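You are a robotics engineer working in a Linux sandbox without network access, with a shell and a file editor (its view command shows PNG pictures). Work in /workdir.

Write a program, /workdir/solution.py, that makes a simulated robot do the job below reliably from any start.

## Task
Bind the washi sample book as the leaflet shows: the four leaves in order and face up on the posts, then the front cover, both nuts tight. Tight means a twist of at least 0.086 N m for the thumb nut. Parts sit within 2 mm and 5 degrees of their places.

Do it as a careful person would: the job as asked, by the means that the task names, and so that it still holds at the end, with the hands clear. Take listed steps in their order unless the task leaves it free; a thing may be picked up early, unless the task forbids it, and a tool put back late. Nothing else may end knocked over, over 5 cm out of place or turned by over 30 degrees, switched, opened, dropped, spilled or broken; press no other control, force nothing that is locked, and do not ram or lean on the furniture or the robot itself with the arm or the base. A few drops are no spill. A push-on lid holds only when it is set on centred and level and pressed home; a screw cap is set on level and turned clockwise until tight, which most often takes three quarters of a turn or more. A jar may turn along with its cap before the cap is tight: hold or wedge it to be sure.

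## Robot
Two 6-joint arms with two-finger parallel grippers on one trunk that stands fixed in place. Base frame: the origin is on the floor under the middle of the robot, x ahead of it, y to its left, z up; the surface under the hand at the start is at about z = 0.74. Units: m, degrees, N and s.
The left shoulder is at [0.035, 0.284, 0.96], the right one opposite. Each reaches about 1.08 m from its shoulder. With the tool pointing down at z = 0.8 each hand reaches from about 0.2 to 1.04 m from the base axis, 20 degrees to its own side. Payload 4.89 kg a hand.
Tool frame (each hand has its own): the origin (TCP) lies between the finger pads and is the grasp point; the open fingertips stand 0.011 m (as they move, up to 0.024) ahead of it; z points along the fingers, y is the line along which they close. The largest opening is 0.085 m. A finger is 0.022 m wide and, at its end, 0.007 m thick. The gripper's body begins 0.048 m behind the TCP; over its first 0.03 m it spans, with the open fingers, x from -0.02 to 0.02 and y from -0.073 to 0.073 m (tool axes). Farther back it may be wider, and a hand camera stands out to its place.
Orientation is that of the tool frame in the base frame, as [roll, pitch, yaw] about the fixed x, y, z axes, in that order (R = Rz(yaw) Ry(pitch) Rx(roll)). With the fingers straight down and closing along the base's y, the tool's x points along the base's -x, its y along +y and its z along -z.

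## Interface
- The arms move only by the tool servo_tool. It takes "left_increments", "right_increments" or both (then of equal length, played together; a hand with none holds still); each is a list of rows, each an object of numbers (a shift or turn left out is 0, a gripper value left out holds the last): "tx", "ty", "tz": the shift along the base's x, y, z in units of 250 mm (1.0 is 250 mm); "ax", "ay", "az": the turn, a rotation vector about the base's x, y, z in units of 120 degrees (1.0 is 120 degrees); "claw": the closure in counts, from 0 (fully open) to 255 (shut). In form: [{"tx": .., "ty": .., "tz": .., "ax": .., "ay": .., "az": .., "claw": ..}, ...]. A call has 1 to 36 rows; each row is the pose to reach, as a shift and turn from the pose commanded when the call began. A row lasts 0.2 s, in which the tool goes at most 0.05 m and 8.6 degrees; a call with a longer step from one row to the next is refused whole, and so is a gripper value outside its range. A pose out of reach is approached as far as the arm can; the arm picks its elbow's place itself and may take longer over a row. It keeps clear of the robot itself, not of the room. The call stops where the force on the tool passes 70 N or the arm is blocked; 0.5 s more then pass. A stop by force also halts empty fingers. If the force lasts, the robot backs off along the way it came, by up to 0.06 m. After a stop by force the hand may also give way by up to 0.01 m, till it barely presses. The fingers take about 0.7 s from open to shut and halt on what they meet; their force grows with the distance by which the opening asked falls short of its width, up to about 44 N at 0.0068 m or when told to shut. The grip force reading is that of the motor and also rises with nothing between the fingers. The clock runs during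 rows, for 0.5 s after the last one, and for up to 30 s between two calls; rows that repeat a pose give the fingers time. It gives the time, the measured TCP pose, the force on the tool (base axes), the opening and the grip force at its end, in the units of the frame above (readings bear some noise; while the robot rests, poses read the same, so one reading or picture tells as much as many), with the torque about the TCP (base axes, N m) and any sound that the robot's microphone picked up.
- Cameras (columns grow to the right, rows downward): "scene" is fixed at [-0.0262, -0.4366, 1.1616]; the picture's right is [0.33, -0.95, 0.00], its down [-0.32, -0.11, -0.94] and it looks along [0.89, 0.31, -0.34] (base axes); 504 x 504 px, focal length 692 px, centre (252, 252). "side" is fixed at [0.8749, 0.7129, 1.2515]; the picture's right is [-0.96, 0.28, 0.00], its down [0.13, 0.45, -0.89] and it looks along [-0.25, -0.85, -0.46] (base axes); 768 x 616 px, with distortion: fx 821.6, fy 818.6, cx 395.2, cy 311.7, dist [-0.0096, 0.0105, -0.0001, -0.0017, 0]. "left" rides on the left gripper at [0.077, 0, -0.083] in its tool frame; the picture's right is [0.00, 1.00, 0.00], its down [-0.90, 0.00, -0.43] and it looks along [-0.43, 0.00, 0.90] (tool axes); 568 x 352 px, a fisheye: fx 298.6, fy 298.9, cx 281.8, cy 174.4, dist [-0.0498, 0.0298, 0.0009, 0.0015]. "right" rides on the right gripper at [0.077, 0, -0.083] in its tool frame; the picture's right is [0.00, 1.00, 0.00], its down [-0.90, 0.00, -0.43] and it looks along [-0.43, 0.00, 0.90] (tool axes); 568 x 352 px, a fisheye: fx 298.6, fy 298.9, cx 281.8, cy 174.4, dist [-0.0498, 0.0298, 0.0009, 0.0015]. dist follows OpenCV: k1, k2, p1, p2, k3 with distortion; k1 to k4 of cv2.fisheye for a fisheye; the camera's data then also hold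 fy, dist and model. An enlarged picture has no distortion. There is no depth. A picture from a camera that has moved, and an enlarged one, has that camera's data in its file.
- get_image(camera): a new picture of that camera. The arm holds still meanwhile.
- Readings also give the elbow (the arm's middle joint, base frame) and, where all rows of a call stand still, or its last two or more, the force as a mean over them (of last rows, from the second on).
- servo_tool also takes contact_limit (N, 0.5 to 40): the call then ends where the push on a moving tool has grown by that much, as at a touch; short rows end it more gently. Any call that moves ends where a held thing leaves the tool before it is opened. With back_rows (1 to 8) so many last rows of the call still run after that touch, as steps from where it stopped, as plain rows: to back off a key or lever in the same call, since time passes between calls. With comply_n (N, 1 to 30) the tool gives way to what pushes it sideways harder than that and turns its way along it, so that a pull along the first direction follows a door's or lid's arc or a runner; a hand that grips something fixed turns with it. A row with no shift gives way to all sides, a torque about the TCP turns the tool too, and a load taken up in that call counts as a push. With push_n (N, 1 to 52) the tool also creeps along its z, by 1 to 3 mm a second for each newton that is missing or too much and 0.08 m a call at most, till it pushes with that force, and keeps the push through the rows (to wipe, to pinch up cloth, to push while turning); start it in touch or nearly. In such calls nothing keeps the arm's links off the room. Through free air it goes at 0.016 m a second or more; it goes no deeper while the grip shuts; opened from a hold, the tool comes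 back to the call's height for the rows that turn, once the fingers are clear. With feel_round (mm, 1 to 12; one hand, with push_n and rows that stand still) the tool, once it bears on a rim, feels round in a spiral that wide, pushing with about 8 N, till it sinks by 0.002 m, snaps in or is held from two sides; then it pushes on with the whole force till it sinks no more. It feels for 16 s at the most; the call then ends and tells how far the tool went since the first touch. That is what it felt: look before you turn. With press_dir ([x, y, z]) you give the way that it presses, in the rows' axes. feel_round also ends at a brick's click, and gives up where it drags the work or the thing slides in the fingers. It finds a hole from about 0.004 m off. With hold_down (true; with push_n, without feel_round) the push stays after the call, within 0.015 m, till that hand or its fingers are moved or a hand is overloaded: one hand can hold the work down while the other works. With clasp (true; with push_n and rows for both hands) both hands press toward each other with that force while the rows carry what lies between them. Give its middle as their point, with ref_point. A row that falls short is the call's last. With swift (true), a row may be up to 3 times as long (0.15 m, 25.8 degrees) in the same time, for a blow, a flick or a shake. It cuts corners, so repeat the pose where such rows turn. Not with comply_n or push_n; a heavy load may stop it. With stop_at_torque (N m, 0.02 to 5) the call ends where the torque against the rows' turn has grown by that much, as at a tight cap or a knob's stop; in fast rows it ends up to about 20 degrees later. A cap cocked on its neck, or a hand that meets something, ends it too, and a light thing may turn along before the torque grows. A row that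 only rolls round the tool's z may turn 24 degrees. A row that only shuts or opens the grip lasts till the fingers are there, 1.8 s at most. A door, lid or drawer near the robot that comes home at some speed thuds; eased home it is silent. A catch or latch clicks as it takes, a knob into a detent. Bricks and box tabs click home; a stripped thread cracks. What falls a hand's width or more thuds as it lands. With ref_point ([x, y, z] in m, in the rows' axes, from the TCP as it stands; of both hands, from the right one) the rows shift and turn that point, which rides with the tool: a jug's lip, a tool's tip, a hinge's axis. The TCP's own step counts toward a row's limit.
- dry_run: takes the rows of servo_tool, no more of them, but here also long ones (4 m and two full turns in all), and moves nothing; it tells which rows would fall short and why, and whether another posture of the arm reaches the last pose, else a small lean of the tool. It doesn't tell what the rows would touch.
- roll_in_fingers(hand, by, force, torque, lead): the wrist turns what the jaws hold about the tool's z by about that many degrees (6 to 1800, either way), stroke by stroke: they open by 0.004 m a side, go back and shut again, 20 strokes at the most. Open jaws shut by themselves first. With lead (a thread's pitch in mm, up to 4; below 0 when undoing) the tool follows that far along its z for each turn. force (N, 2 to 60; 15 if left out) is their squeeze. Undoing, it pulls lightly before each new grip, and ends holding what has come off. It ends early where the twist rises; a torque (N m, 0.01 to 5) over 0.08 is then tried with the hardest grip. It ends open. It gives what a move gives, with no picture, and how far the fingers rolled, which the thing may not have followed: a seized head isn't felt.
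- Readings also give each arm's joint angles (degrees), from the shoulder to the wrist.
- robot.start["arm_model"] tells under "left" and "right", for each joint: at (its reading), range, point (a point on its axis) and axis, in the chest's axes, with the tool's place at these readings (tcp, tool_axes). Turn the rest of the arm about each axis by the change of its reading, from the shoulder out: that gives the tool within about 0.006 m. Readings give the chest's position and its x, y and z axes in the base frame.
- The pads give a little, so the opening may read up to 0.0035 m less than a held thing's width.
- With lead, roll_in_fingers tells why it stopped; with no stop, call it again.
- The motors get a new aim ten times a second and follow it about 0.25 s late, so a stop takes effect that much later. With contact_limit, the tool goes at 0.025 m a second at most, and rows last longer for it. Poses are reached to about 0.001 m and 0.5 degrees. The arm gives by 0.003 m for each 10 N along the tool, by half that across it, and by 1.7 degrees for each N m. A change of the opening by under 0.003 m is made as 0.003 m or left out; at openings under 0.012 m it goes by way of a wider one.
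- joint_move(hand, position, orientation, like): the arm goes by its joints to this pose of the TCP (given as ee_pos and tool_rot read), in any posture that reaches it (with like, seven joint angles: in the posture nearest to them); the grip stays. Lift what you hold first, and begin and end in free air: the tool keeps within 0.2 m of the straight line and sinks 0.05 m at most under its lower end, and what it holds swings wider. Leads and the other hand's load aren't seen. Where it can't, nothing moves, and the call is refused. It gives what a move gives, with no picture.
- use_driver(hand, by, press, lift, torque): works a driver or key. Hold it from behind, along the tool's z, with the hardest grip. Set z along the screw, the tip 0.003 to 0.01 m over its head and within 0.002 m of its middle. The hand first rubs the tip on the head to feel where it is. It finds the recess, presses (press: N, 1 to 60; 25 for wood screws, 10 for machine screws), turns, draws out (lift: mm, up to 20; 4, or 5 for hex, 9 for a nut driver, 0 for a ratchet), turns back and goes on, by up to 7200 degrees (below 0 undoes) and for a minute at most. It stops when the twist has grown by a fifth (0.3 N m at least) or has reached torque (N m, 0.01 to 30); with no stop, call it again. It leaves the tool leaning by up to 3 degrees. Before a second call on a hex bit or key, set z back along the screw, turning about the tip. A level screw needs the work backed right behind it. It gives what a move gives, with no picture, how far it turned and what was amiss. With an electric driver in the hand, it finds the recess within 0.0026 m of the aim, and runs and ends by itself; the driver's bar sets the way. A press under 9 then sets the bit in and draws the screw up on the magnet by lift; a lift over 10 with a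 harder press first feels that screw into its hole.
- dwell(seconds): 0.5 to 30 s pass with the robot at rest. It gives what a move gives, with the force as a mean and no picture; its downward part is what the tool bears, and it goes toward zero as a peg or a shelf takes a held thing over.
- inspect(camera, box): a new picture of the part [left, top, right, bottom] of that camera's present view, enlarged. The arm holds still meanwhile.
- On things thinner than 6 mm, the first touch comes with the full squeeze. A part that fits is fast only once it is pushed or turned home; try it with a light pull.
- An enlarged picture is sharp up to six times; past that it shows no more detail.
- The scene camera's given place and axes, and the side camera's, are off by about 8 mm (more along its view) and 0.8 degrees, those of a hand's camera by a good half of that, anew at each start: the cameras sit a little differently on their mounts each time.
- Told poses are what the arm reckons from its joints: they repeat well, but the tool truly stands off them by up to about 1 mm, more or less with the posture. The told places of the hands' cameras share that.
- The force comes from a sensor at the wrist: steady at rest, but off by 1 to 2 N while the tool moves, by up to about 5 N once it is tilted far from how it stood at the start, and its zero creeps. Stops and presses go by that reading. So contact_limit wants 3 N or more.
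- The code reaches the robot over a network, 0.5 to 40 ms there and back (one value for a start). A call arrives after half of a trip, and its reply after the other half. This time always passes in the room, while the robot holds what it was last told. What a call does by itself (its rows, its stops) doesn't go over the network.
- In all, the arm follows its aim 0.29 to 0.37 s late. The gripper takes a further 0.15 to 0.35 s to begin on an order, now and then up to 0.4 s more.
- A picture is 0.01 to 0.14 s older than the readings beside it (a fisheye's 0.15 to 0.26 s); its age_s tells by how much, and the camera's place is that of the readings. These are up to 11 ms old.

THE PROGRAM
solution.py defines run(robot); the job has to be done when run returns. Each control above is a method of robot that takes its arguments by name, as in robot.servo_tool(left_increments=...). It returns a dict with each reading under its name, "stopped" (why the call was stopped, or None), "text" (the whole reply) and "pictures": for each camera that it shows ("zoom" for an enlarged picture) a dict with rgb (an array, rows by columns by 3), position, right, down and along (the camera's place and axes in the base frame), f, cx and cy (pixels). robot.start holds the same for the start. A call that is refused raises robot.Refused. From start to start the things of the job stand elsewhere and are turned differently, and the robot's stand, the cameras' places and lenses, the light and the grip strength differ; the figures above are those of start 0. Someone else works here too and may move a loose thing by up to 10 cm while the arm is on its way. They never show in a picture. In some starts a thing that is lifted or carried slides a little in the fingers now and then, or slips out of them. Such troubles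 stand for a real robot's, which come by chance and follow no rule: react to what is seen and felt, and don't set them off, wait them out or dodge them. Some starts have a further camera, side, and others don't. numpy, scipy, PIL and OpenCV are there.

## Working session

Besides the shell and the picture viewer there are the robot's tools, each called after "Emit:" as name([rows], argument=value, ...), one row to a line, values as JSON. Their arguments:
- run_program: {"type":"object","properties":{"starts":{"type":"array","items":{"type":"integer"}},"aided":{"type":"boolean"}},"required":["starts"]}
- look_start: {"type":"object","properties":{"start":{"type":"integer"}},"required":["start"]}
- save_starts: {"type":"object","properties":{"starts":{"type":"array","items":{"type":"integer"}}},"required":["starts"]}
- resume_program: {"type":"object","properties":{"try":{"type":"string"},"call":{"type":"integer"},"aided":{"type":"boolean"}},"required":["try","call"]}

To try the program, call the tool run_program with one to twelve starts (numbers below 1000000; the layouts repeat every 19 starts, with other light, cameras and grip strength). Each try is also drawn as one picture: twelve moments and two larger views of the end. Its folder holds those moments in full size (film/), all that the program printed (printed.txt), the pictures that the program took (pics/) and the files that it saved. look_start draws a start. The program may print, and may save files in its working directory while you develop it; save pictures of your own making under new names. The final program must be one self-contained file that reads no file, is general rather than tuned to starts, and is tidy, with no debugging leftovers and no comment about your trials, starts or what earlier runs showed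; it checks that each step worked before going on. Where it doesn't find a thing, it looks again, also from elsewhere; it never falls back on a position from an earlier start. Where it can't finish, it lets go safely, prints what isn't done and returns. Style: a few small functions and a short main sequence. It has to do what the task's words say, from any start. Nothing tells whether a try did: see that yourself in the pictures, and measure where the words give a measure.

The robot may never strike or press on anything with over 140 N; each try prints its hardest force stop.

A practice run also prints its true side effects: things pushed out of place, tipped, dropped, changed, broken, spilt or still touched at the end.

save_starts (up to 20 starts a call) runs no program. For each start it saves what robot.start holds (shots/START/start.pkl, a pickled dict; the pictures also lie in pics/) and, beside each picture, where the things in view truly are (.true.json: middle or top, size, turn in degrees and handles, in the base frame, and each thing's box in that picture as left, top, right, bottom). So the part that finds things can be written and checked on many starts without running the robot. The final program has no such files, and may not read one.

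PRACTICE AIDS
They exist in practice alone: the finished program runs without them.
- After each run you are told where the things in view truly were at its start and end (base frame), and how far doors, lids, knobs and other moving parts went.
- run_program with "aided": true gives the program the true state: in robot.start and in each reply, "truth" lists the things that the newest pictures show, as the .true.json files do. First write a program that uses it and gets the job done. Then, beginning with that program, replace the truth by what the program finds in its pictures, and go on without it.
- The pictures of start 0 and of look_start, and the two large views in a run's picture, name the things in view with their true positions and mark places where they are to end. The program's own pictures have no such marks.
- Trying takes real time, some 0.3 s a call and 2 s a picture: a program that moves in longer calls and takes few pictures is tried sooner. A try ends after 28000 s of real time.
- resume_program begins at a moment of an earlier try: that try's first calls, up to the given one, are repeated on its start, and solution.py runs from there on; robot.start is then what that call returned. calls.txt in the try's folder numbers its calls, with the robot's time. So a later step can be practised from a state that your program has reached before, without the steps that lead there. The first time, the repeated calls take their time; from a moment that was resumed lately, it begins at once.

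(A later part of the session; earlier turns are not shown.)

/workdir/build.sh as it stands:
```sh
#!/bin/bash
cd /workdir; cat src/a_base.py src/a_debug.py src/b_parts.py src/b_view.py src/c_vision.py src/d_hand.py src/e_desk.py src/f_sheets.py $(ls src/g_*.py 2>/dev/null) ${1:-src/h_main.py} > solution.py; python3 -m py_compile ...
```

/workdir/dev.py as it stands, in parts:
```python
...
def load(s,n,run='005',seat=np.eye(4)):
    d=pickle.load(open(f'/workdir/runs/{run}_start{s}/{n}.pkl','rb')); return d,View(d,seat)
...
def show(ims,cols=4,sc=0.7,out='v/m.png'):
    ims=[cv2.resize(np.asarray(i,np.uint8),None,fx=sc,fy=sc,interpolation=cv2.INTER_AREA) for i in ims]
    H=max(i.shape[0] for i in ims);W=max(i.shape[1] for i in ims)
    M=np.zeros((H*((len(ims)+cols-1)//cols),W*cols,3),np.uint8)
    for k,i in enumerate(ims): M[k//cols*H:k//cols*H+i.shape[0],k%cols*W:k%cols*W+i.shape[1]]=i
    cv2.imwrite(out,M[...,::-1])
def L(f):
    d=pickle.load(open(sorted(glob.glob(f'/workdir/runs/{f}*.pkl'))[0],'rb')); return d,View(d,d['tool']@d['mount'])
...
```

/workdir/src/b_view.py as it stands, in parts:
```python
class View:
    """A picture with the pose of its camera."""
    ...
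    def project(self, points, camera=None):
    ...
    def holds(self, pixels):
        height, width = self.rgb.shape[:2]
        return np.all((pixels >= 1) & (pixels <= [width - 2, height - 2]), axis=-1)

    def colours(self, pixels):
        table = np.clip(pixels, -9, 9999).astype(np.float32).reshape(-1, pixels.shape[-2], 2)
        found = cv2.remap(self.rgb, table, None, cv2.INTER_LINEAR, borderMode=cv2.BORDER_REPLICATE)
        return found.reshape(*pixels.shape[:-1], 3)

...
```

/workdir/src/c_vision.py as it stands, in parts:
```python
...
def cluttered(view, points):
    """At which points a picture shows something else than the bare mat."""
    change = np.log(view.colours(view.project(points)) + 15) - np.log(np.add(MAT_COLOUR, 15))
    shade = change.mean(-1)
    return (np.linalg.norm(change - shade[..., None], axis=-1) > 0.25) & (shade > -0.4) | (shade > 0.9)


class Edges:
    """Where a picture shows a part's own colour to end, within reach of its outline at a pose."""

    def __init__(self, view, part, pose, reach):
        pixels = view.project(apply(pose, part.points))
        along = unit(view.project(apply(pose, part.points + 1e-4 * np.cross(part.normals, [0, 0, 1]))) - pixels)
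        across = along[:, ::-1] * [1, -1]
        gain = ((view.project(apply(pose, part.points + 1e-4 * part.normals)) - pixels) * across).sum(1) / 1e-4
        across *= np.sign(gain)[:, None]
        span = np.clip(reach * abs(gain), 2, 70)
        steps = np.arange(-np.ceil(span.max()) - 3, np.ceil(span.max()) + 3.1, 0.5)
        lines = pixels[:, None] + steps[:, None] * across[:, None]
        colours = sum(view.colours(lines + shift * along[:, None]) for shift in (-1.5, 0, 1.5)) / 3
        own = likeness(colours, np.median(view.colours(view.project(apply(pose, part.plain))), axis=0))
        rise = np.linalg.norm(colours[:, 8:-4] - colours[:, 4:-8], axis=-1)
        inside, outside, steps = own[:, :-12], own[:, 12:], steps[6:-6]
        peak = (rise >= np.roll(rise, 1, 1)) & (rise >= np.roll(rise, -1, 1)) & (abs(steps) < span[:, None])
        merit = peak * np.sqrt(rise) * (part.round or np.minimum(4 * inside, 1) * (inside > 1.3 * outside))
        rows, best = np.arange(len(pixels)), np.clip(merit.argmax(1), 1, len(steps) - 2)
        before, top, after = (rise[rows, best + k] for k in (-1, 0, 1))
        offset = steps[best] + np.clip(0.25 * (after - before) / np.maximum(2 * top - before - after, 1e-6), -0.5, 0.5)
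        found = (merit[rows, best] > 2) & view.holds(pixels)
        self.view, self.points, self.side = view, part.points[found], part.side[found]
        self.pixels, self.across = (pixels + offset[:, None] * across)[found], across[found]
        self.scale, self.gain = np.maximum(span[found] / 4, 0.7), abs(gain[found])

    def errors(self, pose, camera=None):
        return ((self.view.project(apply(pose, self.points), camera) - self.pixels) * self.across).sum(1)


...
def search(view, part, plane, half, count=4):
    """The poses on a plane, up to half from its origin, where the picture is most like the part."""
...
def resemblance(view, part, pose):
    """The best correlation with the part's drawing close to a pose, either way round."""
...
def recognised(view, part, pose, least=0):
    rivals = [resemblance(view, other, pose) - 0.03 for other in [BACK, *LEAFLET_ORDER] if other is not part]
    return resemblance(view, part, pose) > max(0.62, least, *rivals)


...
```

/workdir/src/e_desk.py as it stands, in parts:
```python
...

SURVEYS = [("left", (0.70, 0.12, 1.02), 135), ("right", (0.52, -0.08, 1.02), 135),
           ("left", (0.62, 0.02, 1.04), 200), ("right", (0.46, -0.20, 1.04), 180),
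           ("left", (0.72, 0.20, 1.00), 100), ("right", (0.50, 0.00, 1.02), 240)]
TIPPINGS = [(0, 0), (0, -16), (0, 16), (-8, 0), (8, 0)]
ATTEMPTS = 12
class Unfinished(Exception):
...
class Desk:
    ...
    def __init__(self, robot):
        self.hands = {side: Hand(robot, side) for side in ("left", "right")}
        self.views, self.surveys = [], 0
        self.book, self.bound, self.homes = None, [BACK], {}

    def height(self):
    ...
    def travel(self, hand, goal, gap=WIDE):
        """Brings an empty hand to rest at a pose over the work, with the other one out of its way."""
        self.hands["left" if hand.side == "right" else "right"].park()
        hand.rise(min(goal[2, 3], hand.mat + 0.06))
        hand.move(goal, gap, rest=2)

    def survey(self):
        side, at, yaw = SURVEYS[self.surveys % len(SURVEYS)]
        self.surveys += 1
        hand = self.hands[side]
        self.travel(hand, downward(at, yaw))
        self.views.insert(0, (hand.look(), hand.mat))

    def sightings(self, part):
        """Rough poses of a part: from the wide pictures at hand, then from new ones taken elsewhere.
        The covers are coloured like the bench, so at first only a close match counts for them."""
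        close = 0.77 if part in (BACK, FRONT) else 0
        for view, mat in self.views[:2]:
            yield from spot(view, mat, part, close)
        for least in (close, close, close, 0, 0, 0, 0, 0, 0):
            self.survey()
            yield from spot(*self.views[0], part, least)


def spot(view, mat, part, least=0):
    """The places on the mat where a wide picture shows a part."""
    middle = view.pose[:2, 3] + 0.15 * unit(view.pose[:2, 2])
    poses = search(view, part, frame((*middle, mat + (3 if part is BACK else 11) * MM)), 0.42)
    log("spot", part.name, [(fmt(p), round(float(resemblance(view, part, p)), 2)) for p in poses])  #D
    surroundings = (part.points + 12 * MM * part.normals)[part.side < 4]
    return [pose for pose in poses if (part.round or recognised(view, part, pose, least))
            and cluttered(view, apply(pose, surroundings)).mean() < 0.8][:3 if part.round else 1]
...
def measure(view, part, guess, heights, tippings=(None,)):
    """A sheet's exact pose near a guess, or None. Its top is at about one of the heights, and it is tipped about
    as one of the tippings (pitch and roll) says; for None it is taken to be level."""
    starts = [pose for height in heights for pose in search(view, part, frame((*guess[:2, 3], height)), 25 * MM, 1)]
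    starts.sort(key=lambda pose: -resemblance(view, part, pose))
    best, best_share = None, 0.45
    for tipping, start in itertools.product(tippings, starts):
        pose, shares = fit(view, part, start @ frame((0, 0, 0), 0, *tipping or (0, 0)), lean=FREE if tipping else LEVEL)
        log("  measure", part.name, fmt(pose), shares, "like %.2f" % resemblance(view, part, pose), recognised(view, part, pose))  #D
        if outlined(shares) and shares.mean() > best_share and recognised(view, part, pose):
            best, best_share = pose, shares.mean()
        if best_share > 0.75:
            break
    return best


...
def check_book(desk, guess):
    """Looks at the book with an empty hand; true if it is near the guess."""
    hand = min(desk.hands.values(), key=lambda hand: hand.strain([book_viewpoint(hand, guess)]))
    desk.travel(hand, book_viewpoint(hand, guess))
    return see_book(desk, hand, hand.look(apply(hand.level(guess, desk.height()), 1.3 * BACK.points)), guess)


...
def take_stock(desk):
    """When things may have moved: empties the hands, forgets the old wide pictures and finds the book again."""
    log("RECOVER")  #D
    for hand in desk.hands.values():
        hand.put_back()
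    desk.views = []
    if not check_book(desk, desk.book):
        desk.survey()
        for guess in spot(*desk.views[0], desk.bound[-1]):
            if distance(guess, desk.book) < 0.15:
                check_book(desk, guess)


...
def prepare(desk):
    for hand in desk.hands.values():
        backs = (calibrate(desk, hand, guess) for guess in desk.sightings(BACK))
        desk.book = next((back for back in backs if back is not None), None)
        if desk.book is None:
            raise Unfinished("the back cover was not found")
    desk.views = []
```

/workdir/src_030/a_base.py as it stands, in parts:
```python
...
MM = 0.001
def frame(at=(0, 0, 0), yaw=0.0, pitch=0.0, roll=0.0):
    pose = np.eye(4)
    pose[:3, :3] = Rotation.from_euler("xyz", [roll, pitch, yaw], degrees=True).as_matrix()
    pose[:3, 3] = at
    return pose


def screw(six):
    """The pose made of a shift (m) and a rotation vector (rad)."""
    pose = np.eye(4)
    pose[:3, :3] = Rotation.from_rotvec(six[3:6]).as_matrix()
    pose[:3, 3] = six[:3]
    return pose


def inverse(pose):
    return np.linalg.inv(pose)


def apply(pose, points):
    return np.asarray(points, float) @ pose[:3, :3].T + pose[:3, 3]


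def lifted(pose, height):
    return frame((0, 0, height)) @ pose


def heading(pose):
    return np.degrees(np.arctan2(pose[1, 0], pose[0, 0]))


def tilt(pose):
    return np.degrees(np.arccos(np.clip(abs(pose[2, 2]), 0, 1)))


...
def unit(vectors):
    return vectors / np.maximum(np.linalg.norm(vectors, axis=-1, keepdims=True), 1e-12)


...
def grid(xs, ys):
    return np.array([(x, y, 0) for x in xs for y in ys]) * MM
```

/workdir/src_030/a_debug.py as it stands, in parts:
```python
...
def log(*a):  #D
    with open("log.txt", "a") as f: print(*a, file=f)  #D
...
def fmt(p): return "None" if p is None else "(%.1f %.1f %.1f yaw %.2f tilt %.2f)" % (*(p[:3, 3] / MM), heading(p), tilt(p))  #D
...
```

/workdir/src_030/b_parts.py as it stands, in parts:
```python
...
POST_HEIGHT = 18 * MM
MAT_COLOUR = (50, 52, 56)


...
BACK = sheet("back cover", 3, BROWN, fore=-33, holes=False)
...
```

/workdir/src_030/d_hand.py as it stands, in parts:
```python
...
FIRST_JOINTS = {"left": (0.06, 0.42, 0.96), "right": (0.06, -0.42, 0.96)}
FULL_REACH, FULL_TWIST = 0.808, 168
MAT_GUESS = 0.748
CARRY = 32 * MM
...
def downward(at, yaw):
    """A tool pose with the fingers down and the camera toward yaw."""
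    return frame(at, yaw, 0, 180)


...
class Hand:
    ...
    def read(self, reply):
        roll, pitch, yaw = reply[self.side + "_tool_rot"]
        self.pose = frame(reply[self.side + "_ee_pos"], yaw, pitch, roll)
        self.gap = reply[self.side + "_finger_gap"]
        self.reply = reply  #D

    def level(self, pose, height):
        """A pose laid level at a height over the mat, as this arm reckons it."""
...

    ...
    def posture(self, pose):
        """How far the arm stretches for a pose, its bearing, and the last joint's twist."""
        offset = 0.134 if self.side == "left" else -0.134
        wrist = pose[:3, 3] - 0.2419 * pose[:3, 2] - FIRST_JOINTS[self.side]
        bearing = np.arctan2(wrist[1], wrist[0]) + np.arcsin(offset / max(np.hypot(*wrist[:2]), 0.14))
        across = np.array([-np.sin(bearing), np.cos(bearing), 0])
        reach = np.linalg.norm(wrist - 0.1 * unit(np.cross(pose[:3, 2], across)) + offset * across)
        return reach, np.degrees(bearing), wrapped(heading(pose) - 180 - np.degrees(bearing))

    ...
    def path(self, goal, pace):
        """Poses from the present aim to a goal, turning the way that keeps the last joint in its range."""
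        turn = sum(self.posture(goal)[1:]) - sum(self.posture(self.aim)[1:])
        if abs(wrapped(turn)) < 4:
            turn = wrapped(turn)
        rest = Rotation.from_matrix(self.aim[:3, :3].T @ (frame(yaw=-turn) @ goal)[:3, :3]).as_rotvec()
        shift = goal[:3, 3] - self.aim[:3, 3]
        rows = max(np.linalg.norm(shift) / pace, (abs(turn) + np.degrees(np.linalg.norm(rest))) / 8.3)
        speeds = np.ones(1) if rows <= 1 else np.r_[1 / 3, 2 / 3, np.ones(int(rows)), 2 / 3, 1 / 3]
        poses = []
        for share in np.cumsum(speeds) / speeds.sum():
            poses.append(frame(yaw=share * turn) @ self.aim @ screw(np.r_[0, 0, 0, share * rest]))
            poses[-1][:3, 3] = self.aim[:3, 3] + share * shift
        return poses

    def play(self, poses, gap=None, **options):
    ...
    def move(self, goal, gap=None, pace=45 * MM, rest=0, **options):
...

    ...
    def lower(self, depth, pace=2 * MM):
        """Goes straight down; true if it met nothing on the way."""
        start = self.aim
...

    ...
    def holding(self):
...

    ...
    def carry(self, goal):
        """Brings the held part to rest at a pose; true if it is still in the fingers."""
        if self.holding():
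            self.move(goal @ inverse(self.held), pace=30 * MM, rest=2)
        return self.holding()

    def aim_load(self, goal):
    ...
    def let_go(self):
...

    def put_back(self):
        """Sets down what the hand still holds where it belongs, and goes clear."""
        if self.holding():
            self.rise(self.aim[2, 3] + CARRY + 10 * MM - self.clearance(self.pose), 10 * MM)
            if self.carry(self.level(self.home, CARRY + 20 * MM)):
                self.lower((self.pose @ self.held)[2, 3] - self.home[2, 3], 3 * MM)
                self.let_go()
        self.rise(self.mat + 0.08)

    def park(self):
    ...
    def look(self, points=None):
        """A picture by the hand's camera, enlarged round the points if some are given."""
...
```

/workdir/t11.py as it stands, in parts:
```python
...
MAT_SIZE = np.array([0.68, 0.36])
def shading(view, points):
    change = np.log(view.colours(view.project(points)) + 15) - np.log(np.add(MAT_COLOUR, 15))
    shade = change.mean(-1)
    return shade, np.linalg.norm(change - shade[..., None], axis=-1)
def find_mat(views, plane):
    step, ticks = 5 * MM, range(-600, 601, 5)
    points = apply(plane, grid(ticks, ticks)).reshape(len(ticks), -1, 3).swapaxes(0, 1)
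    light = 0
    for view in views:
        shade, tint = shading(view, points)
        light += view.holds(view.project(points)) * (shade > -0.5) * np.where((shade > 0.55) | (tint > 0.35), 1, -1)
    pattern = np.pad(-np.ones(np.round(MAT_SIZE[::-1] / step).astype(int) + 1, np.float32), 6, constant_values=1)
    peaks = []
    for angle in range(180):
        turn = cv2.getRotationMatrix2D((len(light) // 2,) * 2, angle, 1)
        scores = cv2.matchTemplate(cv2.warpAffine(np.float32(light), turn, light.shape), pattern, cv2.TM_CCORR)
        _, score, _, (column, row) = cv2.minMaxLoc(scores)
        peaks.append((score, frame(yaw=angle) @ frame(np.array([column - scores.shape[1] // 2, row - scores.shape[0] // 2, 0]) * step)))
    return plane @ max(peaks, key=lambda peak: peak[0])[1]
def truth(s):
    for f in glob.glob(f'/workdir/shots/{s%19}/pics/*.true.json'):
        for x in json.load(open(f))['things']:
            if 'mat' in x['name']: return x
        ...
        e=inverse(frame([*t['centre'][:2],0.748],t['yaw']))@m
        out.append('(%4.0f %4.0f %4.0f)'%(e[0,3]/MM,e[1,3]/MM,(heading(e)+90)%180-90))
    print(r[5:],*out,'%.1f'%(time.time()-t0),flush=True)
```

```bash
cd /workdir && cat > t12.py <<'P'
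from dev import *
import json
def truth(s):
    for f in glob.glob(f'/workdir/shots/{s%19}/pics/*.true.json'):
        for x in json.load(open(f))['things']:
            if 'mat' in x['name']: return x
for r in sorted(glob.glob('runs/03[01]_*')+glob.glob('runs/01[67]_*')):
    s=int(r.split('start')[1]); t=truth(s); M=frame([*t['centre'][:2],0.748],t['yaw'])
    out=[]
    for f in sorted(glob.glob(r+'/p*_survey.pkl'))[:4]:
        d=pickle.load(open(f,'rb')); v=View(d,d['tool']@d['mount'])
        pts=apply(M,grid(range(-120,121,10),range(-160,161,10))); px=v.project(pts); c=np.median(v.colours(px)[v.holds(px)],axis=0)
        ch=np.log(c+15)-np.log(np.add(MAT_COLOUR,15))
        out.append('%s %s s%.2f t%.2f'%(d['side'][0],c.round().astype(int),ch.mean(),np.linalg.norm(ch-ch.mean())))
    print(r[5:],' | '.join(out))
ims=[L('017_start16/p001')[1].picture['rgb'],L('017_start16/p008')[1].picture['rgb']]
show(ims,2,1.3)
P
python3 t12.py
```

```text
016_start0 l [52 53 57] s0.02 t0.02 | r [63 65 70] s0.18 t0.00 | l [55 56 59] s0.05 t0.02 | r [82 85 90] s0.40 t0.01
016_start2 l [43 44 41] s-0.15 t0.09 | r [71 70 66] s0.22 t0.11 | l [47 47 44] s-0.10 t0.10 | r [69 68 64] s0.19 t0.11
016_start3 l [62 59 62] s0.12 t0.06 | r [71 70 72] s0.24 t0.05 | l [63 61 63] s0.13 t0.06 | r [73 72 75] s0.27 t0.05
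016_start4 l [50 52 56] s0.00 t0.01 | r [64 62 63] s0.15 t0.07 | l [54 57 60] s0.06 t0.01 | r [70 68 68] s0.21 t0.07
016_start5 l [51 52 55] s-0.00 t0.02 | r [83 83 87] s0.38 t0.04 | l [59 59 62] s0.10 t0.04 | r [77 77 80] s0.32 t0.04
016_start6 l [74 78 84] s0.32 t0.01 | r [80 87 96] s0.42 t0.05 | l [70 73 80] s0.28 t0.02 | r [ 91  99 110] s0.53 t0.05
017_start10 l [56 58 61] s0.08 t0.02 | r [79 79 80] s0.33 t0.05 | l [57 58 61] s0.09 t0.02 | r [76 77 78] s0.31 t0.05
017_start11 l [42 47 52] s-0.09 t0.05 | r [55 58 63] s0.08 t0.02 | l [42 47 52] s-0.09 t0.05 | r [66 68 73] s0.22 t0.00
017_start12 l [91 82 82] s0.39 t0.13 | r [72 79 88] s0.33 t0.05 | l [75 69 69] s0.24 t0.12 | r [ 84  91 101] s0.46 t0.05
017_start13 l [51 54 51] s-0.01 t0.07 | r [44 48 47] s-0.10 t0.05 | l [46 48 45] s-0.10 t0.08 | r [54 57 56] s0.05 t0.05
017_start14 l [90 94 96] s0.47 t0.03 | r [95 94 95] s0.48 t0.07 | l [82 85 86] s0.38 t0.04 | r [92 90 91] s0.45 t0.07
017_start15 l [51 54 62] s0.04 t0.05 | r [72 70 74] s0.25 t0.05 | l [49 51 58] s-0.00 t0.04 | r [70 68 72] s0.23 t0.05
017_start16 l [119 119 130] s0.71 t0.02 | r [76 80 87] s0.35 t0.02 | l [103 104 114] s0.59 t0.02 | r [79 83 91] s0.38 t0.02
017_start17 l [41 45 49] s-0.12 t0.04 | r [58 59 63] s0.10 t0.02 | l [57 61 64] s0.11 t0.02 | r [66 68 71] s0.21 t0.02
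017_start18 l [36 40 43] s-0.21 t0.03 | r [72 73 76] s0.27 t0.03 | l [38 42 45] s-0.18 t0.02 | r [86 88 91] s0.43 t0.03
017_start7 l [63 65 70] s0.18 t0.00 | r [85 88 96] s0.43 t0.01 | l [61 63 68] s0.16 t0.01 | r [ 89  92 101] s0.48 t0.01
017_start8 l [46 44 45] s-0.12 t0.08 | r [46 46 47] s-0.10 t0.06 | l [49 48 47] s-0.07 t0.09 | r [51 50 50] s-0.03 t0.06
017_start9 l [45 46 46] s-0.11 t0.05 | r [53 56 58] s0.05 t0.03 | l [45 45 46] s-0.12 t0.05 | r [51 54 55] s0.01 t0.03
030_start20 l [45 48 57] s-0.04 t0.06 | r [55 56 64] s0.08 t0.03 | l [48 51 59] s0.00 t0.06 | r [59 60 68] s0.13 t0.03
030_start21 l [34 42 49] s-0.18 t0.12 | r [46 57 67] s0.05 t0.15 | l [42 49 57] s-0.05 t0.11 | r [44 54 63] s0.01 t0.15
030_start22 l [70 65 65] s0.19 t0.11 | r [84 82 83] s0.37 t0.07 | l [71 67 66] s0.20 t0.11 | r [83 81 82] s0.36 t0.07
030_start23 l [61 69 78] s0.22 t0.08 | r [63 70 79] s0.23 t0.07 | l [52 59 68] s0.09 t0.09 | r [63 70 78] s0.23 t0.06
030_start24 l [39 40 39] s-0.22 t0.07 | r [51 54 54] s0.00 t0.05 | l [39 39 37] s-0.24 t0.08 | r [47 50 50] s-0.06 t0.05
030_start25 l [63 63 66] s0.16 t0.04 | r [76 76 78] s0.30 t0.04 | l [61 61 64] s0.13 t0.04 | r [79 79 81] s0.34 t0.04
030_start26 l [38 40 41] s-0.21 t0.04 | r [71 71 70] s0.24 t0.08 | l [42 43 44] s-0.16 t0.04 | r [72 71 70] s0.24 t0.08
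030_start27 l [85 78 77] s0.34 t0.12 | r [85 75 72] s0.31 t0.16 | l [78 72 71] s0.27 t0.12 | r [82 73 70] s0.29 t0.16
031_start28 l [61 58 60] s0.10 t0.08 | r [69 66 69] s0.21 t0.06 | l [72 69 69] s0.23 t0.09 | r [70 67 69] s0.21 t0.07
031_start29 l [55 60 70] s0.12 t0.07 | r [71 74 83] s0.30 t0.04 | l [54 58 67] s0.10 t0.06 | r [78 82 92] s0.38 t0.04
031_start30 l [61 62 70] s0.16 t0.03 | r [65 70 80] s0.25 t0.05 | l [64 64 73] s0.19 t0.03 | r [74 80 91] s0.36 t0.06
031_start31 l [47 52 58] s-0.00 t0.05 | r [64 67 70] s0.19 t0.01 | l [45 50 55] s-0.04 t0.04
031_start32 l [48 51 55] s-0.02 t0.01 | r [50 51 53] s-0.02 t0.03 | l [48 51 55] s-0.02 t0.01 | r [57 58 60] s0.08 t0.03
031_start33 l [43 46 51] s-0.09 t0.02 | r [78 83 89] s0.37 t0.02 | l [53 56 59] s0.05 t0.01 | r [69 75 80] s0.28 t0.03
031_start34 l [54 59 67] s0.10 t0.06 | r [64 65 70] s0.19 t0.01 | l [59 64 71] s0.16 t0.04 | r [68 69 74] s0.23 t0.01
031_start35 l [47 53 56] s-0.01 t0.04 | r [67 70 71] s0.22 t0.03 | l [47 52 56] s-0.02 t0.03 | r [73 75 77] s0.29 t0.04
031_start36 l [43 49 58] s-0.05 t0.10 | r [36 45 54] s-0.12 t0.15 | l [44 50 59] s-0.03 t0.10 | r [41 50 60] s-0.04 t0.15
031_start37 l [63 58 61] s0.11 t0.09 | r [69 68 70] s0.22 t0.05 | l [54 51 52] s-0.00 t0.09 | r [83 84 85] s0.38 t0.05
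031_start38 l [45 51 55] s-0.04 t0.05 | r [50 59 68] s0.09 t0.11 | l [39 44 48] s-0.15 t0.06 | r [55 64 74] s0.16 t0.11
031_start39 l [56 61 64] s0.11 t0.03 | r [51 55 56] s0.02 t0.03 | l [61 66 69] s0.18 t0.02 | r [56 60 62] s0.10 t0.03
```

View /workdir/v/m.png

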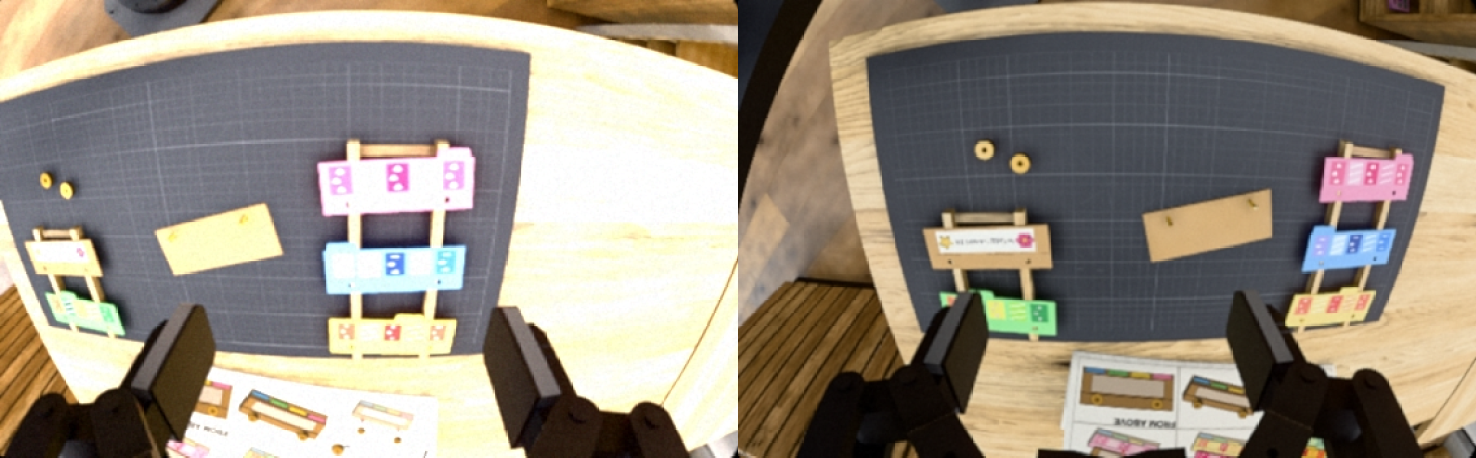

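```bash
cd /workdir && python3 - <<'P'
s=open('t11.py').read()
a=s.index('def shading'); b=s.index('def truth')
s=s[:a]+'''def find_mat(views, plane):
    """The work mat's pose: where the pictures get lighter outward all along its outline."""
    step, ticks = 5 * MM, range(-600, 601, 5)
    points = apply(plane, grid(ticks, ticks)).reshape(len(ticks), -1, 3).swapaxes(0, 1)
    rises = 0
    for view in views:
        light = cv2.GaussianBlur(np.log(view.colours(view.project(points)).mean(-1) + 15), (0, 0), 1.2)
        rises += np.clip(np.gradient(light), -0.1, 0.1) * view.holds(view.project(points))
    outflow = np.gradient(rises[0], axis=0) + np.gradient(rises[1], axis=1)
    size, middle, peaks = np.round(MAT_SIZE / step).astype(int) + 1, len(ticks) // 2, []
    for angle in range(180):
        turned = cv2.warpAffine(outflow, cv2.getRotationMatrix2D((middle, middle), angle, 1), outflow.shape)
        _, score, _, (column, row) = cv2.minMaxLoc(cv2.blur(turned, size.tolist(), borderType=cv2.BORDER_CONSTANT))
        peaks.append((score, frame(yaw=angle) @ frame(((column - middle) * step, (row - middle) * step, 0))))
    global SC
    best=max(peaks, key=lambda peak: peak[0]); SC=max(p[0] for p in peaks if abs((heading(p[1])-heading(best[1])+90)%180-90)>10)/best[0]
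    return plane @ max(peaks, key=lambda peak: peak[0])[1]
'''+s[b:]
s=s.replace("'(%4.0f %4.0f %4.0f)'%(","'(%.2f %4.0f %4.0f %4.0f)'%(SC,")
open('t11.py','w').write(s)
P
python3 t11.py
```

```text
016_start0 (0.52   -6    1    0) (0.41   -1    1    0) (0.41   -1    1    0) (0.45   -1    1    0) (0.60   -1    1    0) 0.6
016_start2 (0.46   -5    5    0) (0.42    0    5    0) (0.39    0   -0    0) (0.46    0   -0    0) (0.55    5   -0    0) 0.6
016_start3 (0.49    5   -1    0) (0.43    0   -1    0) (0.38    0   -1    0) (0.44    0   -1    0) (0.60    0   -1    0) 0.5
016_start4 (0.57   -4    3    0) (0.48   -4    3    0) (0.40    1    3    0) (0.42    1   -2    0) (0.64    6    3    0) 0.5
016_start5 (0.46   -5   -6    0) (0.44   -5   -1    0) (0.40   -5   -1    0) (0.50   -5   -1    0) (0.58    0   -1    0) 0.5
016_start6 (0.45    5    5    0) (0.49   -0    5    0) (0.50   -0   -0    0) (0.47   -5   -0    0) (0.70   -0   -0    0) 0.5
017_start10 (0.55   -0   -0    0) (0.45   -0   -0    0) (0.41   -0   -0    0) (0.47   -0   -0    0) (0.56    5   -0    0) 0.5
017_start11 (0.44    2    3    1) (0.47    2    3    1) (0.50   -2    2    0) (0.56   -3   -2    1) (0.67    2    3    1) 0.6
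017_start12 (0.44   -5    4    0) (0.39    0   -1    0) (0.38    0   -1    0) (0.43    0   -1    0) (0.66    5   -1    0) 0.5
017_start13 (0.36   -3    2    0) (0.47   -3    2    0) (0.38   -3    2    0) (0.76  -19    3    1) (0.62    2    2    0) 0.5
017_start14 (0.43   -4   -0    0) (0.48    1   -0    0) (0.37    1   -0    0) (0.60    1   -0    0) (0.51    6   -2    1) 0.5
017_start15 (0.42   -2    8    0) (0.48   -2    3    0) (0.44   -2    3    0) (0.50   -2   -2    0) (0.59    2   -2   -1) 0.5
017_start16 (0.45   10    5    0) (0.41    5   -0    0) (0.42   -0   -0    0) (0.42   -0   -0    0) (0.60    5   -0    0) 0.6
017_start17 (0.58  -10    0   -1) (0.44   -5   -0   -1) (0.40    0   -1    0) (0.51    0   -1    0) (0.57    5   -1    0) 0.6
017_start18 (0.44   -9    5    0) (0.39   -4    5    0) (0.41    1   -0    0) (0.41    1   -0    0) (0.63    6   -0    0) 0.5
017_start7 (0.59    1   -6    0) (0.66    1   -6    0) (0.46    1   -1    0) (0.78    2   -2    1) (0.50    6   -1    0) 0.6
017_start8 (0.44    2    3   -1) (0.47    2    3   -1) (0.43    2    2    0) (0.50    2   -3    0) (0.58    2    2    0) 0.5
017_start9 (0.51   -5   -4    0) (0.46   -5    1    0) (0.40   -0    1    0) (0.46   -0    1    0) (0.53    5    1    0) 0.6
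030_start20 (0.45    2    6    0) (0.45    2    1    0) (0.40    2    1    0) (0.49    2    1    0) (0.56    2    1    0) 0.5
030_start21 (0.47    0   10    0) (0.43    0    5    0) (0.38    0   -0    0) (0.50    0   -0    0) (0.55    0   -0    0) 0.5
030_start22 (0.50   -5   -6    0) (0.42   -5   -6    0) (0.40    0   -6    0) (0.42    0   -1    0) (0.58    0   -1    0) 0.5
030_start23 (0.43    1    3    0) (0.43    1   -2    0) (0.38    1   -2    0) (0.44    1   -2    0) (0.53    1    3    0) 0.5
030_start24 (0.55   -5    4    0) (0.49   -5   -1    0) (0.43    0   -1    0) (0.54    0   -1    0) (0.62    0   -1    0) 0.5
030_start25 (0.42    5    5    0) (0.42   -0    5    0) (0.46   -0   -0    0) (0.40   -0   -0    0) (0.66    6   -1   -1) 0.5
030_start26 (0.77    4   -9   -1) (0.71   -4   -6    0) (0.48    1   -1    0) (0.69    1   -1    0) (0.45    1   -1    0) 0.6
030_start27 (0.46  -13    2    0) (0.47   -8   -3    0) (0.45   -3   -3    0) (0.48   -3   -3    0) (0.63    7    2    1) 0.5
031_start28 (0.48   -0   -4    0) (0.46   -0    1    0) (0.43   -0    1    0) (0.46    5    1    0) (0.59    4    0   -1) 0.5
031_start29 (0.51   -5    5    1) (0.46   -0   -0    0) (0.42   -0   -0    0) (0.50   -0   -0    0) (0.61    5   -0    0) 0.5
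031_start30 (0.47   -2   -3    0) (0.47    3   -3    0) (0.44    3    2    0) (0.51    3    2    0) (0.66    3    2    0) 0.6
031_start31 (0.51  -15   -6    0) (0.41    0   -1    0) (0.44    0   -1    0) (0.42    0   -1    0) (0.68    0   -1    0) 0.5
031_start32 (0.52   -8    2    0) (0.42   -3    2    0) (0.44    2    2    0) (0.39   -3   -3    0) (0.64    2    2    0) 0.5
031_start33 (0.41    6   -0    0) (0.45    6   -0    0) (0.37    1   -0    0) (0.52    1   -0    0) (0.52    6   -0    0) 0.6
031_start34 (0.58   -7   -8    1) (0.55    3    3   -1) (0.41    3    3   -1) (0.53    8    3   -1) (0.54    3    3    0) 0.5
031_start35 (0.42   -5   -0    0) (0.40   -0   -0    0) (0.42   -0   -0    0) (0.42   -0   -0    0) (0.64    1   -1   -1) 0.6
031_start36 (0.49    5   -0   -1) (0.45    0   -1    0) (0.42    0   -1    0) (0.48    0   -2    1) (0.62    5   -1    0) 0.5
031_start37 (0.45    6   -0    0) (0.39    1   -0    0) (0.38    1   -0    0) (0.40    1   -0    0) (0.61    6   -0    0) 0.5
031_start38 (0.47   -6   -9    0) (0.42   -1   -4    0) (0.44   -1   -4    0) (0.48    4    1    0) (0.63    4   -4    0) 0.5
031_start39 (0.49   -3    1    0) (0.48   -3    1    0) (0.42   -3    1    0) (0.50   -3    1    0) (0.61    2    1    0) 0.5
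```

```bash
cd /workdir && cp src_030/e_desk.py src/e_desk.py && cp src_030/c_vision.py src/c_vision.py && cat > ed.py <<'P'
def sub(f,a,b):
    f='/workdir/src/'+f
    s=open(f).read(); assert s.count(a)==1,(f,a,s.count(a)); open(f,'w').write(s.replace(a,b))
P
python3 - <<'P'
from ed import sub
sub('e_desk.py','best, best_share = None, 0\n','best, best_share = None, 0.45\n')
sub('b_parts.py','MAT_COLOUR = (50, 52, 56)\n','MAT_COLOUR, MAT_SIZE = (50, 52, 56), np.array([680, 360]) * MM\n')
sub('c_vision.py','''class Edges:
''','''def find_mat(views, plane):
    """The work mat's pose on a plane: where the pictures get lighter outward all along its outline."""
    step, ticks = 5 * MM, range(-600, 601, 5)
    points = apply(plane, grid(ticks, ticks)).reshape(len(ticks), -1, 3).swapaxes(0, 1)
    rises = 0
    for view in views:
        pixels = view.project(points)
        light = cv2.GaussianBlur(np.log(view.colours(pixels).mean(-1) + 15), (0, 0), 1.2)
        rises += np.clip(np.gradient(light), -0.1, 0.1) * view.holds(pixels)
    outflow = np.gradient(rises[0], axis=0) + np.gradient(rises[1], axis=1)
    size, middle, peaks = np.round(MAT_SIZE / step).astype(int) + 1, len(ticks) // 2, []
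    for angle in range(180):
        turned = cv2.warpAffine(outflow, cv2.getRotationMatrix2D((middle, middle), angle, 1), outflow.shape)
        _, score, _, (column, row) = cv2.minMaxLoc(cv2.blur(turned, size.tolist(), borderType=cv2.BORDER_CONSTANT))
        peaks.append((score, frame(yaw=angle) @ frame(((column - middle) * step, (row - middle) * step, 0))))
    return plane @ max(peaks, key=lambda peak: peak[0])[1]


class Edges:
''')
sub('e_desk.py','''        self.views, self.surveys = [], 0
        self.book, self.bound, self.homes = None, [BACK], {}
''','''        self.surveys, self.fresh = [], []
        self.mat = self.book = None
        self.bound, self.homes = [BACK], {}
''')
sub('e_desk.py','''        side, at, yaw = SURVEYS[self.surveys % len(SURVEYS)]
        self.surveys += 1
        hand = self.hands[side]
        self.travel(hand, downward(at, yaw))
        self.views.insert(0, (hand.look(), hand.mat))

    def sightings(self, part):
        """Rough poses of a part: from the wide pictures at hand, then from new ones taken elsewhere."""
        for view, mat in self.views[:2]:
            yield from spot(view, mat, part)
        for _ in SURVEYS:
            self.survey()
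            yield from spot(*self.views[0], part)


def spot(view, mat, part):
    """The places on the mat where a wide picture shows a part."""
    middle = view.pose[:2, 3] + 0.15 * unit(view.pose[:2, 2])
    poses = search(view, part, frame((*middle, mat + (3 if part is BACK else 11) * MM)), 0.42)
    log("spot", part.name, [(fmt(p), round(float(resemblance(view, part, p)), 2)) for p in poses])  #D
    surroundings = (part.points + 12 * MM * part.normals)[part.side < 4]
    return [pose for pose in poses if (part.round or recognised(view, part, pose))
            and cluttered(view, apply(pose, surroundings)).mean() < 0.8][:3 if part.round else 1]
''','''        """A wide picture from the next viewpoint. It also serves to place the mat."""
        side, at, yaw = VIEWPOINTS[len(self.surveys) % len(VIEWPOINTS)]
        hand = self.hands[side]
        self.travel(hand, downward(at, yaw))
        view = hand.look()
        self.surveys.append(view)
        self.fresh.insert(0, view)
        self.mat = find_mat(self.surveys[:len(VIEWPOINTS)], hand.level(frame(WORK_MIDDLE), 0))
        log("mat", fmt(self.mat))  #D
        return view

    def spot(self, view, part):
        """Where a wide picture shows a part. Only the mat counts, for the leaflet shows the parts too."""
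        poses = search(view, part, lifted(self.mat, (3 if part is BACK else 11) * MM), np.linalg.norm(MAT_SIZE) / 2, 12)
        poses = [pose for pose in poses if np.all(abs((inverse(self.mat) @ pose)[:2, 3]) < MAT_SIZE / 2)]
        log("spot", part.name, [(fmt(p), round(float(resemblance(view, part, p)), 2)) for p in poses])  #D
        surroundings = (part.points + 12 * MM * part.normals)[part.side < 4]
        return [pose for pose in poses[:4] if (part.round or recognised(view, part, pose))
                and cluttered(view, apply(pose, surroundings)).mean() < 0.8][:3 if part.round else 1]

    def sightings(self, part):
        """Rough poses of a part: from the wide pictures at hand, then from new ones taken elsewhere."""
        for view in self.fresh[:2]:
            yield from self.spot(view, part)
        for _ in VIEWPOINTS:
            yield from self.spot(self.survey(), part)
''')
sub('e_desk.py','''SURVEYS = [("left", (0.70, 0.12, 1.02), 135), ("right", (0.52, -0.08, 1.02), 135),
           ("left", (0.62, 0.02, 1.04), 200), ("right", (0.46, -0.20, 1.04), 180),
           ("left", (0.72, 0.20, 1.00), 100), ("right", (0.50, 0.00, 1.02), 240)]
''','''WORK_MIDDLE = (0.65, 0, 0)
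VIEWPOINTS = [("left", (0.70, 0.12, 1.02), 135), ("right", (0.52, -0.08, 1.02), 135),
              ("left", (0.62, 0.02, 1.04), 200), ("right", (0.46, -0.20, 1.04), 180),
              ("left", (0.72, 0.20, 1.00), 100), ("right", (0.50, 0.00, 1.02), 240)]
''')
sub('e_desk.py','''    desk.views = []
    if not check_book(desk, desk.book):
        desk.survey()
        for guess in spot(*desk.views[0], desk.bound[-1]):
''','''    desk.fresh = []
    if not check_book(desk, desk.book):
        for guess in desk.spot(desk.survey(), desk.bound[-1]):
''')
sub('e_desk.py','''            raise Unfinished("the back cover was not found")
    desk.views = []''','''            raise Unfinished("the back cover was not found")
    desk.fresh = []''')
sub('d_hand.py','''        rows = max(np.linalg.norm(shift) / pace, (abs(turn) + np.degrees(np.linalg.norm(rest))) / 8.3)
        speeds = np.ones(1) if rows <= 1 else np.r_[1 / 3, 2 / 3, np.ones(int(rows)), 2 / 3, 1 / 3]
        poses = []
        for share in np.cumsum(speeds) / speeds.sum():
            poses.append(frame(yaw=share * turn) @ self.aim @ screw(np.r_[0, 0, 0, share * rest]))
            poses[-1][:3, 3] = self.aim[:3, 3] + share * shift
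        return poses
''','''        swing = WRIST * np.radians(max(tilt(self.aim), tilt(goal))) * np.radians(abs(turn))
        rows = max((np.linalg.norm(shift) + swing) / pace, (abs(turn) + np.degrees(np.linalg.norm(rest))) / 8.3)
        speeds = np.ones(1) if rows <= 1 else np.r_[1 / 3, 2 / 3, np.ones(int(rows)), 2 / 3, 1 / 3]
        poses, farthest = [], max(FULL_REACH, self.posture(self.aim)[0], self.posture(goal)[0])
        for share in np.cumsum(speeds) / speeds.sum():
            pose = frame(yaw=share * turn) @ self.aim @ screw(np.r_[0, 0, 0, share * rest])
            pose[:3, 3] = self.aim[:3, 3] + share * shift
            reach, bearing, _ = self.posture(pose)
            pose[:3, 3] -= max(reach - farthest, 0) * frame(yaw=bearing)[:3, 0]
            poses.append(pose)
        return poses
''')
sub('d_hand.py','"""Poses from the present aim to a goal, turning the way that keeps the last joint in its range."""','''"""Poses from the present aim to a goal. They turn the way that keeps the last joint in its range,
        and come nearer to the robot where a leaning tool would swing the wrist out of reach."""''')
sub('d_hand.py','pose[:3, 3] - 0.2419 * pose[:3, 2]','pose[:3, 3] - WRIST * pose[:3, 2]')
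sub('d_hand.py','FULL_REACH, FULL_TWIST = 0.808, 168','WRIST, FULL_REACH, FULL_TWIST = 0.2419, 0.808, 168')
sub('d_hand.py','''        """Brings the held part to rest at a pose; true if it is still in the fingers."""
        if self.holding():
            self.move(goal @ inverse(self.held), pace=30 * MM, rest=2)
        return self.holding()
''','''        """Brings the held part to rest at a pose; true if it got there and is still in the fingers."""
        return self.holding() and self.move(goal @ inverse(self.held), pace=30 * MM, rest=2) and self.holding()
''')
sub('d_hand.py','''            if self.carry(self.level(self.home, CARRY + 20 * MM)):
                self.lower((self.pose @ self.held)[2, 3] - self.home[2, 3], 3 * MM)
                self.let_go()
''','''            self.carry(self.level(self.home, CARRY + 20 * MM))
        if self.holding():
            self.lower((self.pose @ self.held)[2, 3] - self.home[2, 3], 3 * MM)
            self.let_go()
''')
P
./build.sh; ./sl.sh 031_start32 200 | sed -n '/preplan yellow/,/preplan pink/p' | head -70
```

```text
1176 solution.py
preplan yellow leaf right 0 0 26 1.25 [0 0 0 0 0]
  measure yellow leaf (879.9 3.3 763.6 yaw -135.82 tilt 0.26) [1.   1.   1.   1.   0.5  0.67] like 0.88 True
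on stack? (-215.7 -120.1 7.1 yaw 59.01)
preplan yellow leaf right 0 0 13 1.13 [0 0 0 0 0]
gripped sheet 0.2 F [0.4, 0.2, 0.9] T [-0.03, 0.05, 0.01] gap 0.0502 grip 18.4
  measure yellow leaf (696.0 10.3 783.9 yaw 165.59 tilt 0.50) [0.86 0.64 1.   1.   0.75 0.42] like 0.86 True
  measure green leaf (640.9 -58.1 754.5 yaw 165.34) [0.9  0.84 1.   0.79 0.67 0.75] like 0.86 True
  post [-0.1  0.4  0. ] margin 1.81
  post [-0.2  0.8  0. ] margin 2.30
  book (640.7 -57.5 750.4 yaw 165.17) -> (640.9 -57.5 750.5 yaw 165.11)
held (-12.2 -0.9 15.9 yaw 0.12 tilt 0.36) -> (-12.5 -0.2 16.1 yaw 0.00 tilt 0.22)
   aim [ 0.09 -1.23  0.38] yaw -0.48
   aim [0.09 0.47 0.38] yaw -0.48
   STOP right 199.5 row 5 (right: touch off [-0.27  0.73  8.98] F [-0.4, 0.0, 0.3] T [0.02, -0.02, 0.01] gap 0.0502 grip 18.4
lowered 0.4 F [-0.4, 0.0, 0.3] T [0.02, -0.02, 0.01] gap 0.0502 grip 18.4
  measure yellow leaf (696.1 9.3 784.5 yaw 165.61 tilt 0.50) [0.86 0.64 1.   1.   0.92 0.42] like 0.86 True
  measure green leaf (641.2 -58.2 754.4 yaw 165.40) [0.9  0.83 1.   0.75 0.75 0.75] like 0.85 True
  post [-0.15  0.4   0.  ] margin 1.81
  post [-0.15  0.8   0.  ] margin 2.33
  book (640.9 -57.5 750.5 yaw 165.11) -> (641.2 -57.6 750.4 yaw 165.15)
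held (-12.5 -0.2 16.1 yaw 0.00 tilt 0.22) -> (-12.5 -0.1 16.1 yaw -0.01 tilt 0.24)
   aim [ 0.45 -1.24 -0.58] yaw -0.46
   aim [-0.45 -0.64 -0.38] yaw -0.46
   aim [ 0.15  0.46 -0.48] yaw -0.46
   STOP right 211.2 row 5 (right: touch off [-0.05  1.29  9.73] F [0.1, -0.6, 0.3] T [0.08, 0.02, 0.01] gap 0.0502 grip 18.0
lowered 0.4 F [0.1, -0.6, 0.3] T [0.08, 0.02, 0.01] gap 0.0502 grip 18.0
  measure yellow leaf (696.1 9.6 784.2 yaw 165.63 tilt 0.41) [0.86 0.64 1.   1.   0.83 0.33] like 0.86 True
  measure green leaf (641.0 -58.4 754.4 yaw 165.42) [0.9  0.84 1.   0.79 0.75 0.75] like 0.85 True
  post [-0.15  0.5   0.  ] margin 1.79
  post [-0.2  0.8  0. ] margin 2.34
  book (641.2 -57.6 750.4 yaw 165.15) -> (640.9 -57.7 750.4 yaw 165.24)
held (-12.5 -0.1 16.1 yaw -0.01 tilt 0.24) -> (-12.5 -0.1 16.1 yaw -0.03 tilt 0.34)
   aim [ 0.02 -1.19  0.27] yaw -0.38
   aim [-0.18  0.01  0.07] yaw -0.38
   STOP right 221.9 row 5 (right: touch off [0.05 0.69 8.96] F [-0.3, -0.4, 0.3] T [0.07, -0.02, 0.01] gap 0.0502 grip 18.9
lowered 0.6 F [-0.3, -0.4, 0.3] T [0.07, -0.02, 0.01] gap 0.0502 grip 18.9
  measure yellow leaf (695.5 9.9 784.4 yaw 165.64 tilt 0.42) [0.86 0.64 1.   1.   0.83 0.33] like 0.86 True
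  measure green leaf (641.2 -58.5 754.3 yaw 165.43) [0.9  0.83 1.   0.75 0.67 0.67] like 0.86 True
  post [-0.25  0.5   0.  ] margin 1.81
  post [-0.2  0.8  0. ] margin 2.38
  book (640.9 -57.7 750.4 yaw 165.24) -> (641.0 -57.8 750.3 yaw 165.24)
held (-12.5 -0.1 16.1 yaw -0.03 tilt 0.34) -> (-12.5 -0.1 16.0 yaw -0.05 tilt 0.36)
   aim [-0.27 -1.38 -0.28] yaw -0.40
   aim [-0.07  0.32 -0.38] yaw -0.40
   STOP right 232.5 row 5 (right: touch off [0.32 1.06 9.2 ] F [0.0, -0.2, 0.2] T [0.05, 0.02, 0.0] gap 0.0502 grip 18.2
lowered 0.6 F [0.0, -0.2, 0.2] T [0.05, 0.02, 0.0] gap 0.0502 grip 18.2
RECOVER
  measure green leaf (640.7 -57.8 754.8 yaw 165.39) [1.   0.92 1.   1.   0.5  0.58] like 0.86 True
  post [-0.4   0.75  0.  ] margin 2.34
  post [-0.05  0.95  0.  ] margin 1.90
  book (641.0 -57.8 750.3 yaw 165.24) -> (640.5 -57.0 750.8 yaw 165.21)
preplan yellow leaf right 0 0 26 1.25 [0 0 0 0 0]
  measure yellow leaf (879.6 4.0 763.7 yaw -135.78 tilt 0.15) [1.   1.   1.   1.   0.67 0.67] like 0.88 True
on stack? (-215.6 -120.1 7.2 yaw 59.01)
preplan yellow leaf right 0 0 13 1.13 [0 0 0 0 0]
gripped sheet 0.2 F [0.2, 0.3, 0.6] T [-0.03, 0.01, 0.02] gap 0.0502 grip 17.9
  measure yellow leaf (695.0 11.2 784.6 yaw 165.28 tilt 0.44) [0.87 0.64 1.   1.   0.83 0.25] like 0.86 True
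  measure green leaf (641.0 -58.4 754.3 yaw 165.45) [0.9  0.84 1.   0.79 0.75 0.75] like 0.85 True
  post [-0.1  0.5  0. ] margin 1.78
  post [-0.15  0.8   0.  ] margin 2.36
  book (640.5 -57.0 750.8 yaw 165.21) -> (641.0 -57.8 750.3 yaw 165.27)
held (-12.8 -1.5 17.0 yaw -0.02 tilt 0.60) -> (-12.9 -0.1 17.2 yaw -0.08 tilt 0.37)
   aim [ 0.56 -0.63 -0.48] yaw -0.01
   aim [-0.24 -0.03 -0.58] yaw -0.01
lowered 10.4 F [-0.2, -0.1, 0.8] T [0.02, -0.03, 0.02] gap 0.0502 grip 18.1
  measure yellow leaf (641.4 -57.8 756.3 yaw 165.45) [1.   1.   1.   1.   0.58 0.42] like 0.92 True
on stack? (-0.5 -0.1 -0.2 yaw 0.17)
preplan pink leaf left 0 0 0 0.80 [0 0 0 0 0 0]
```

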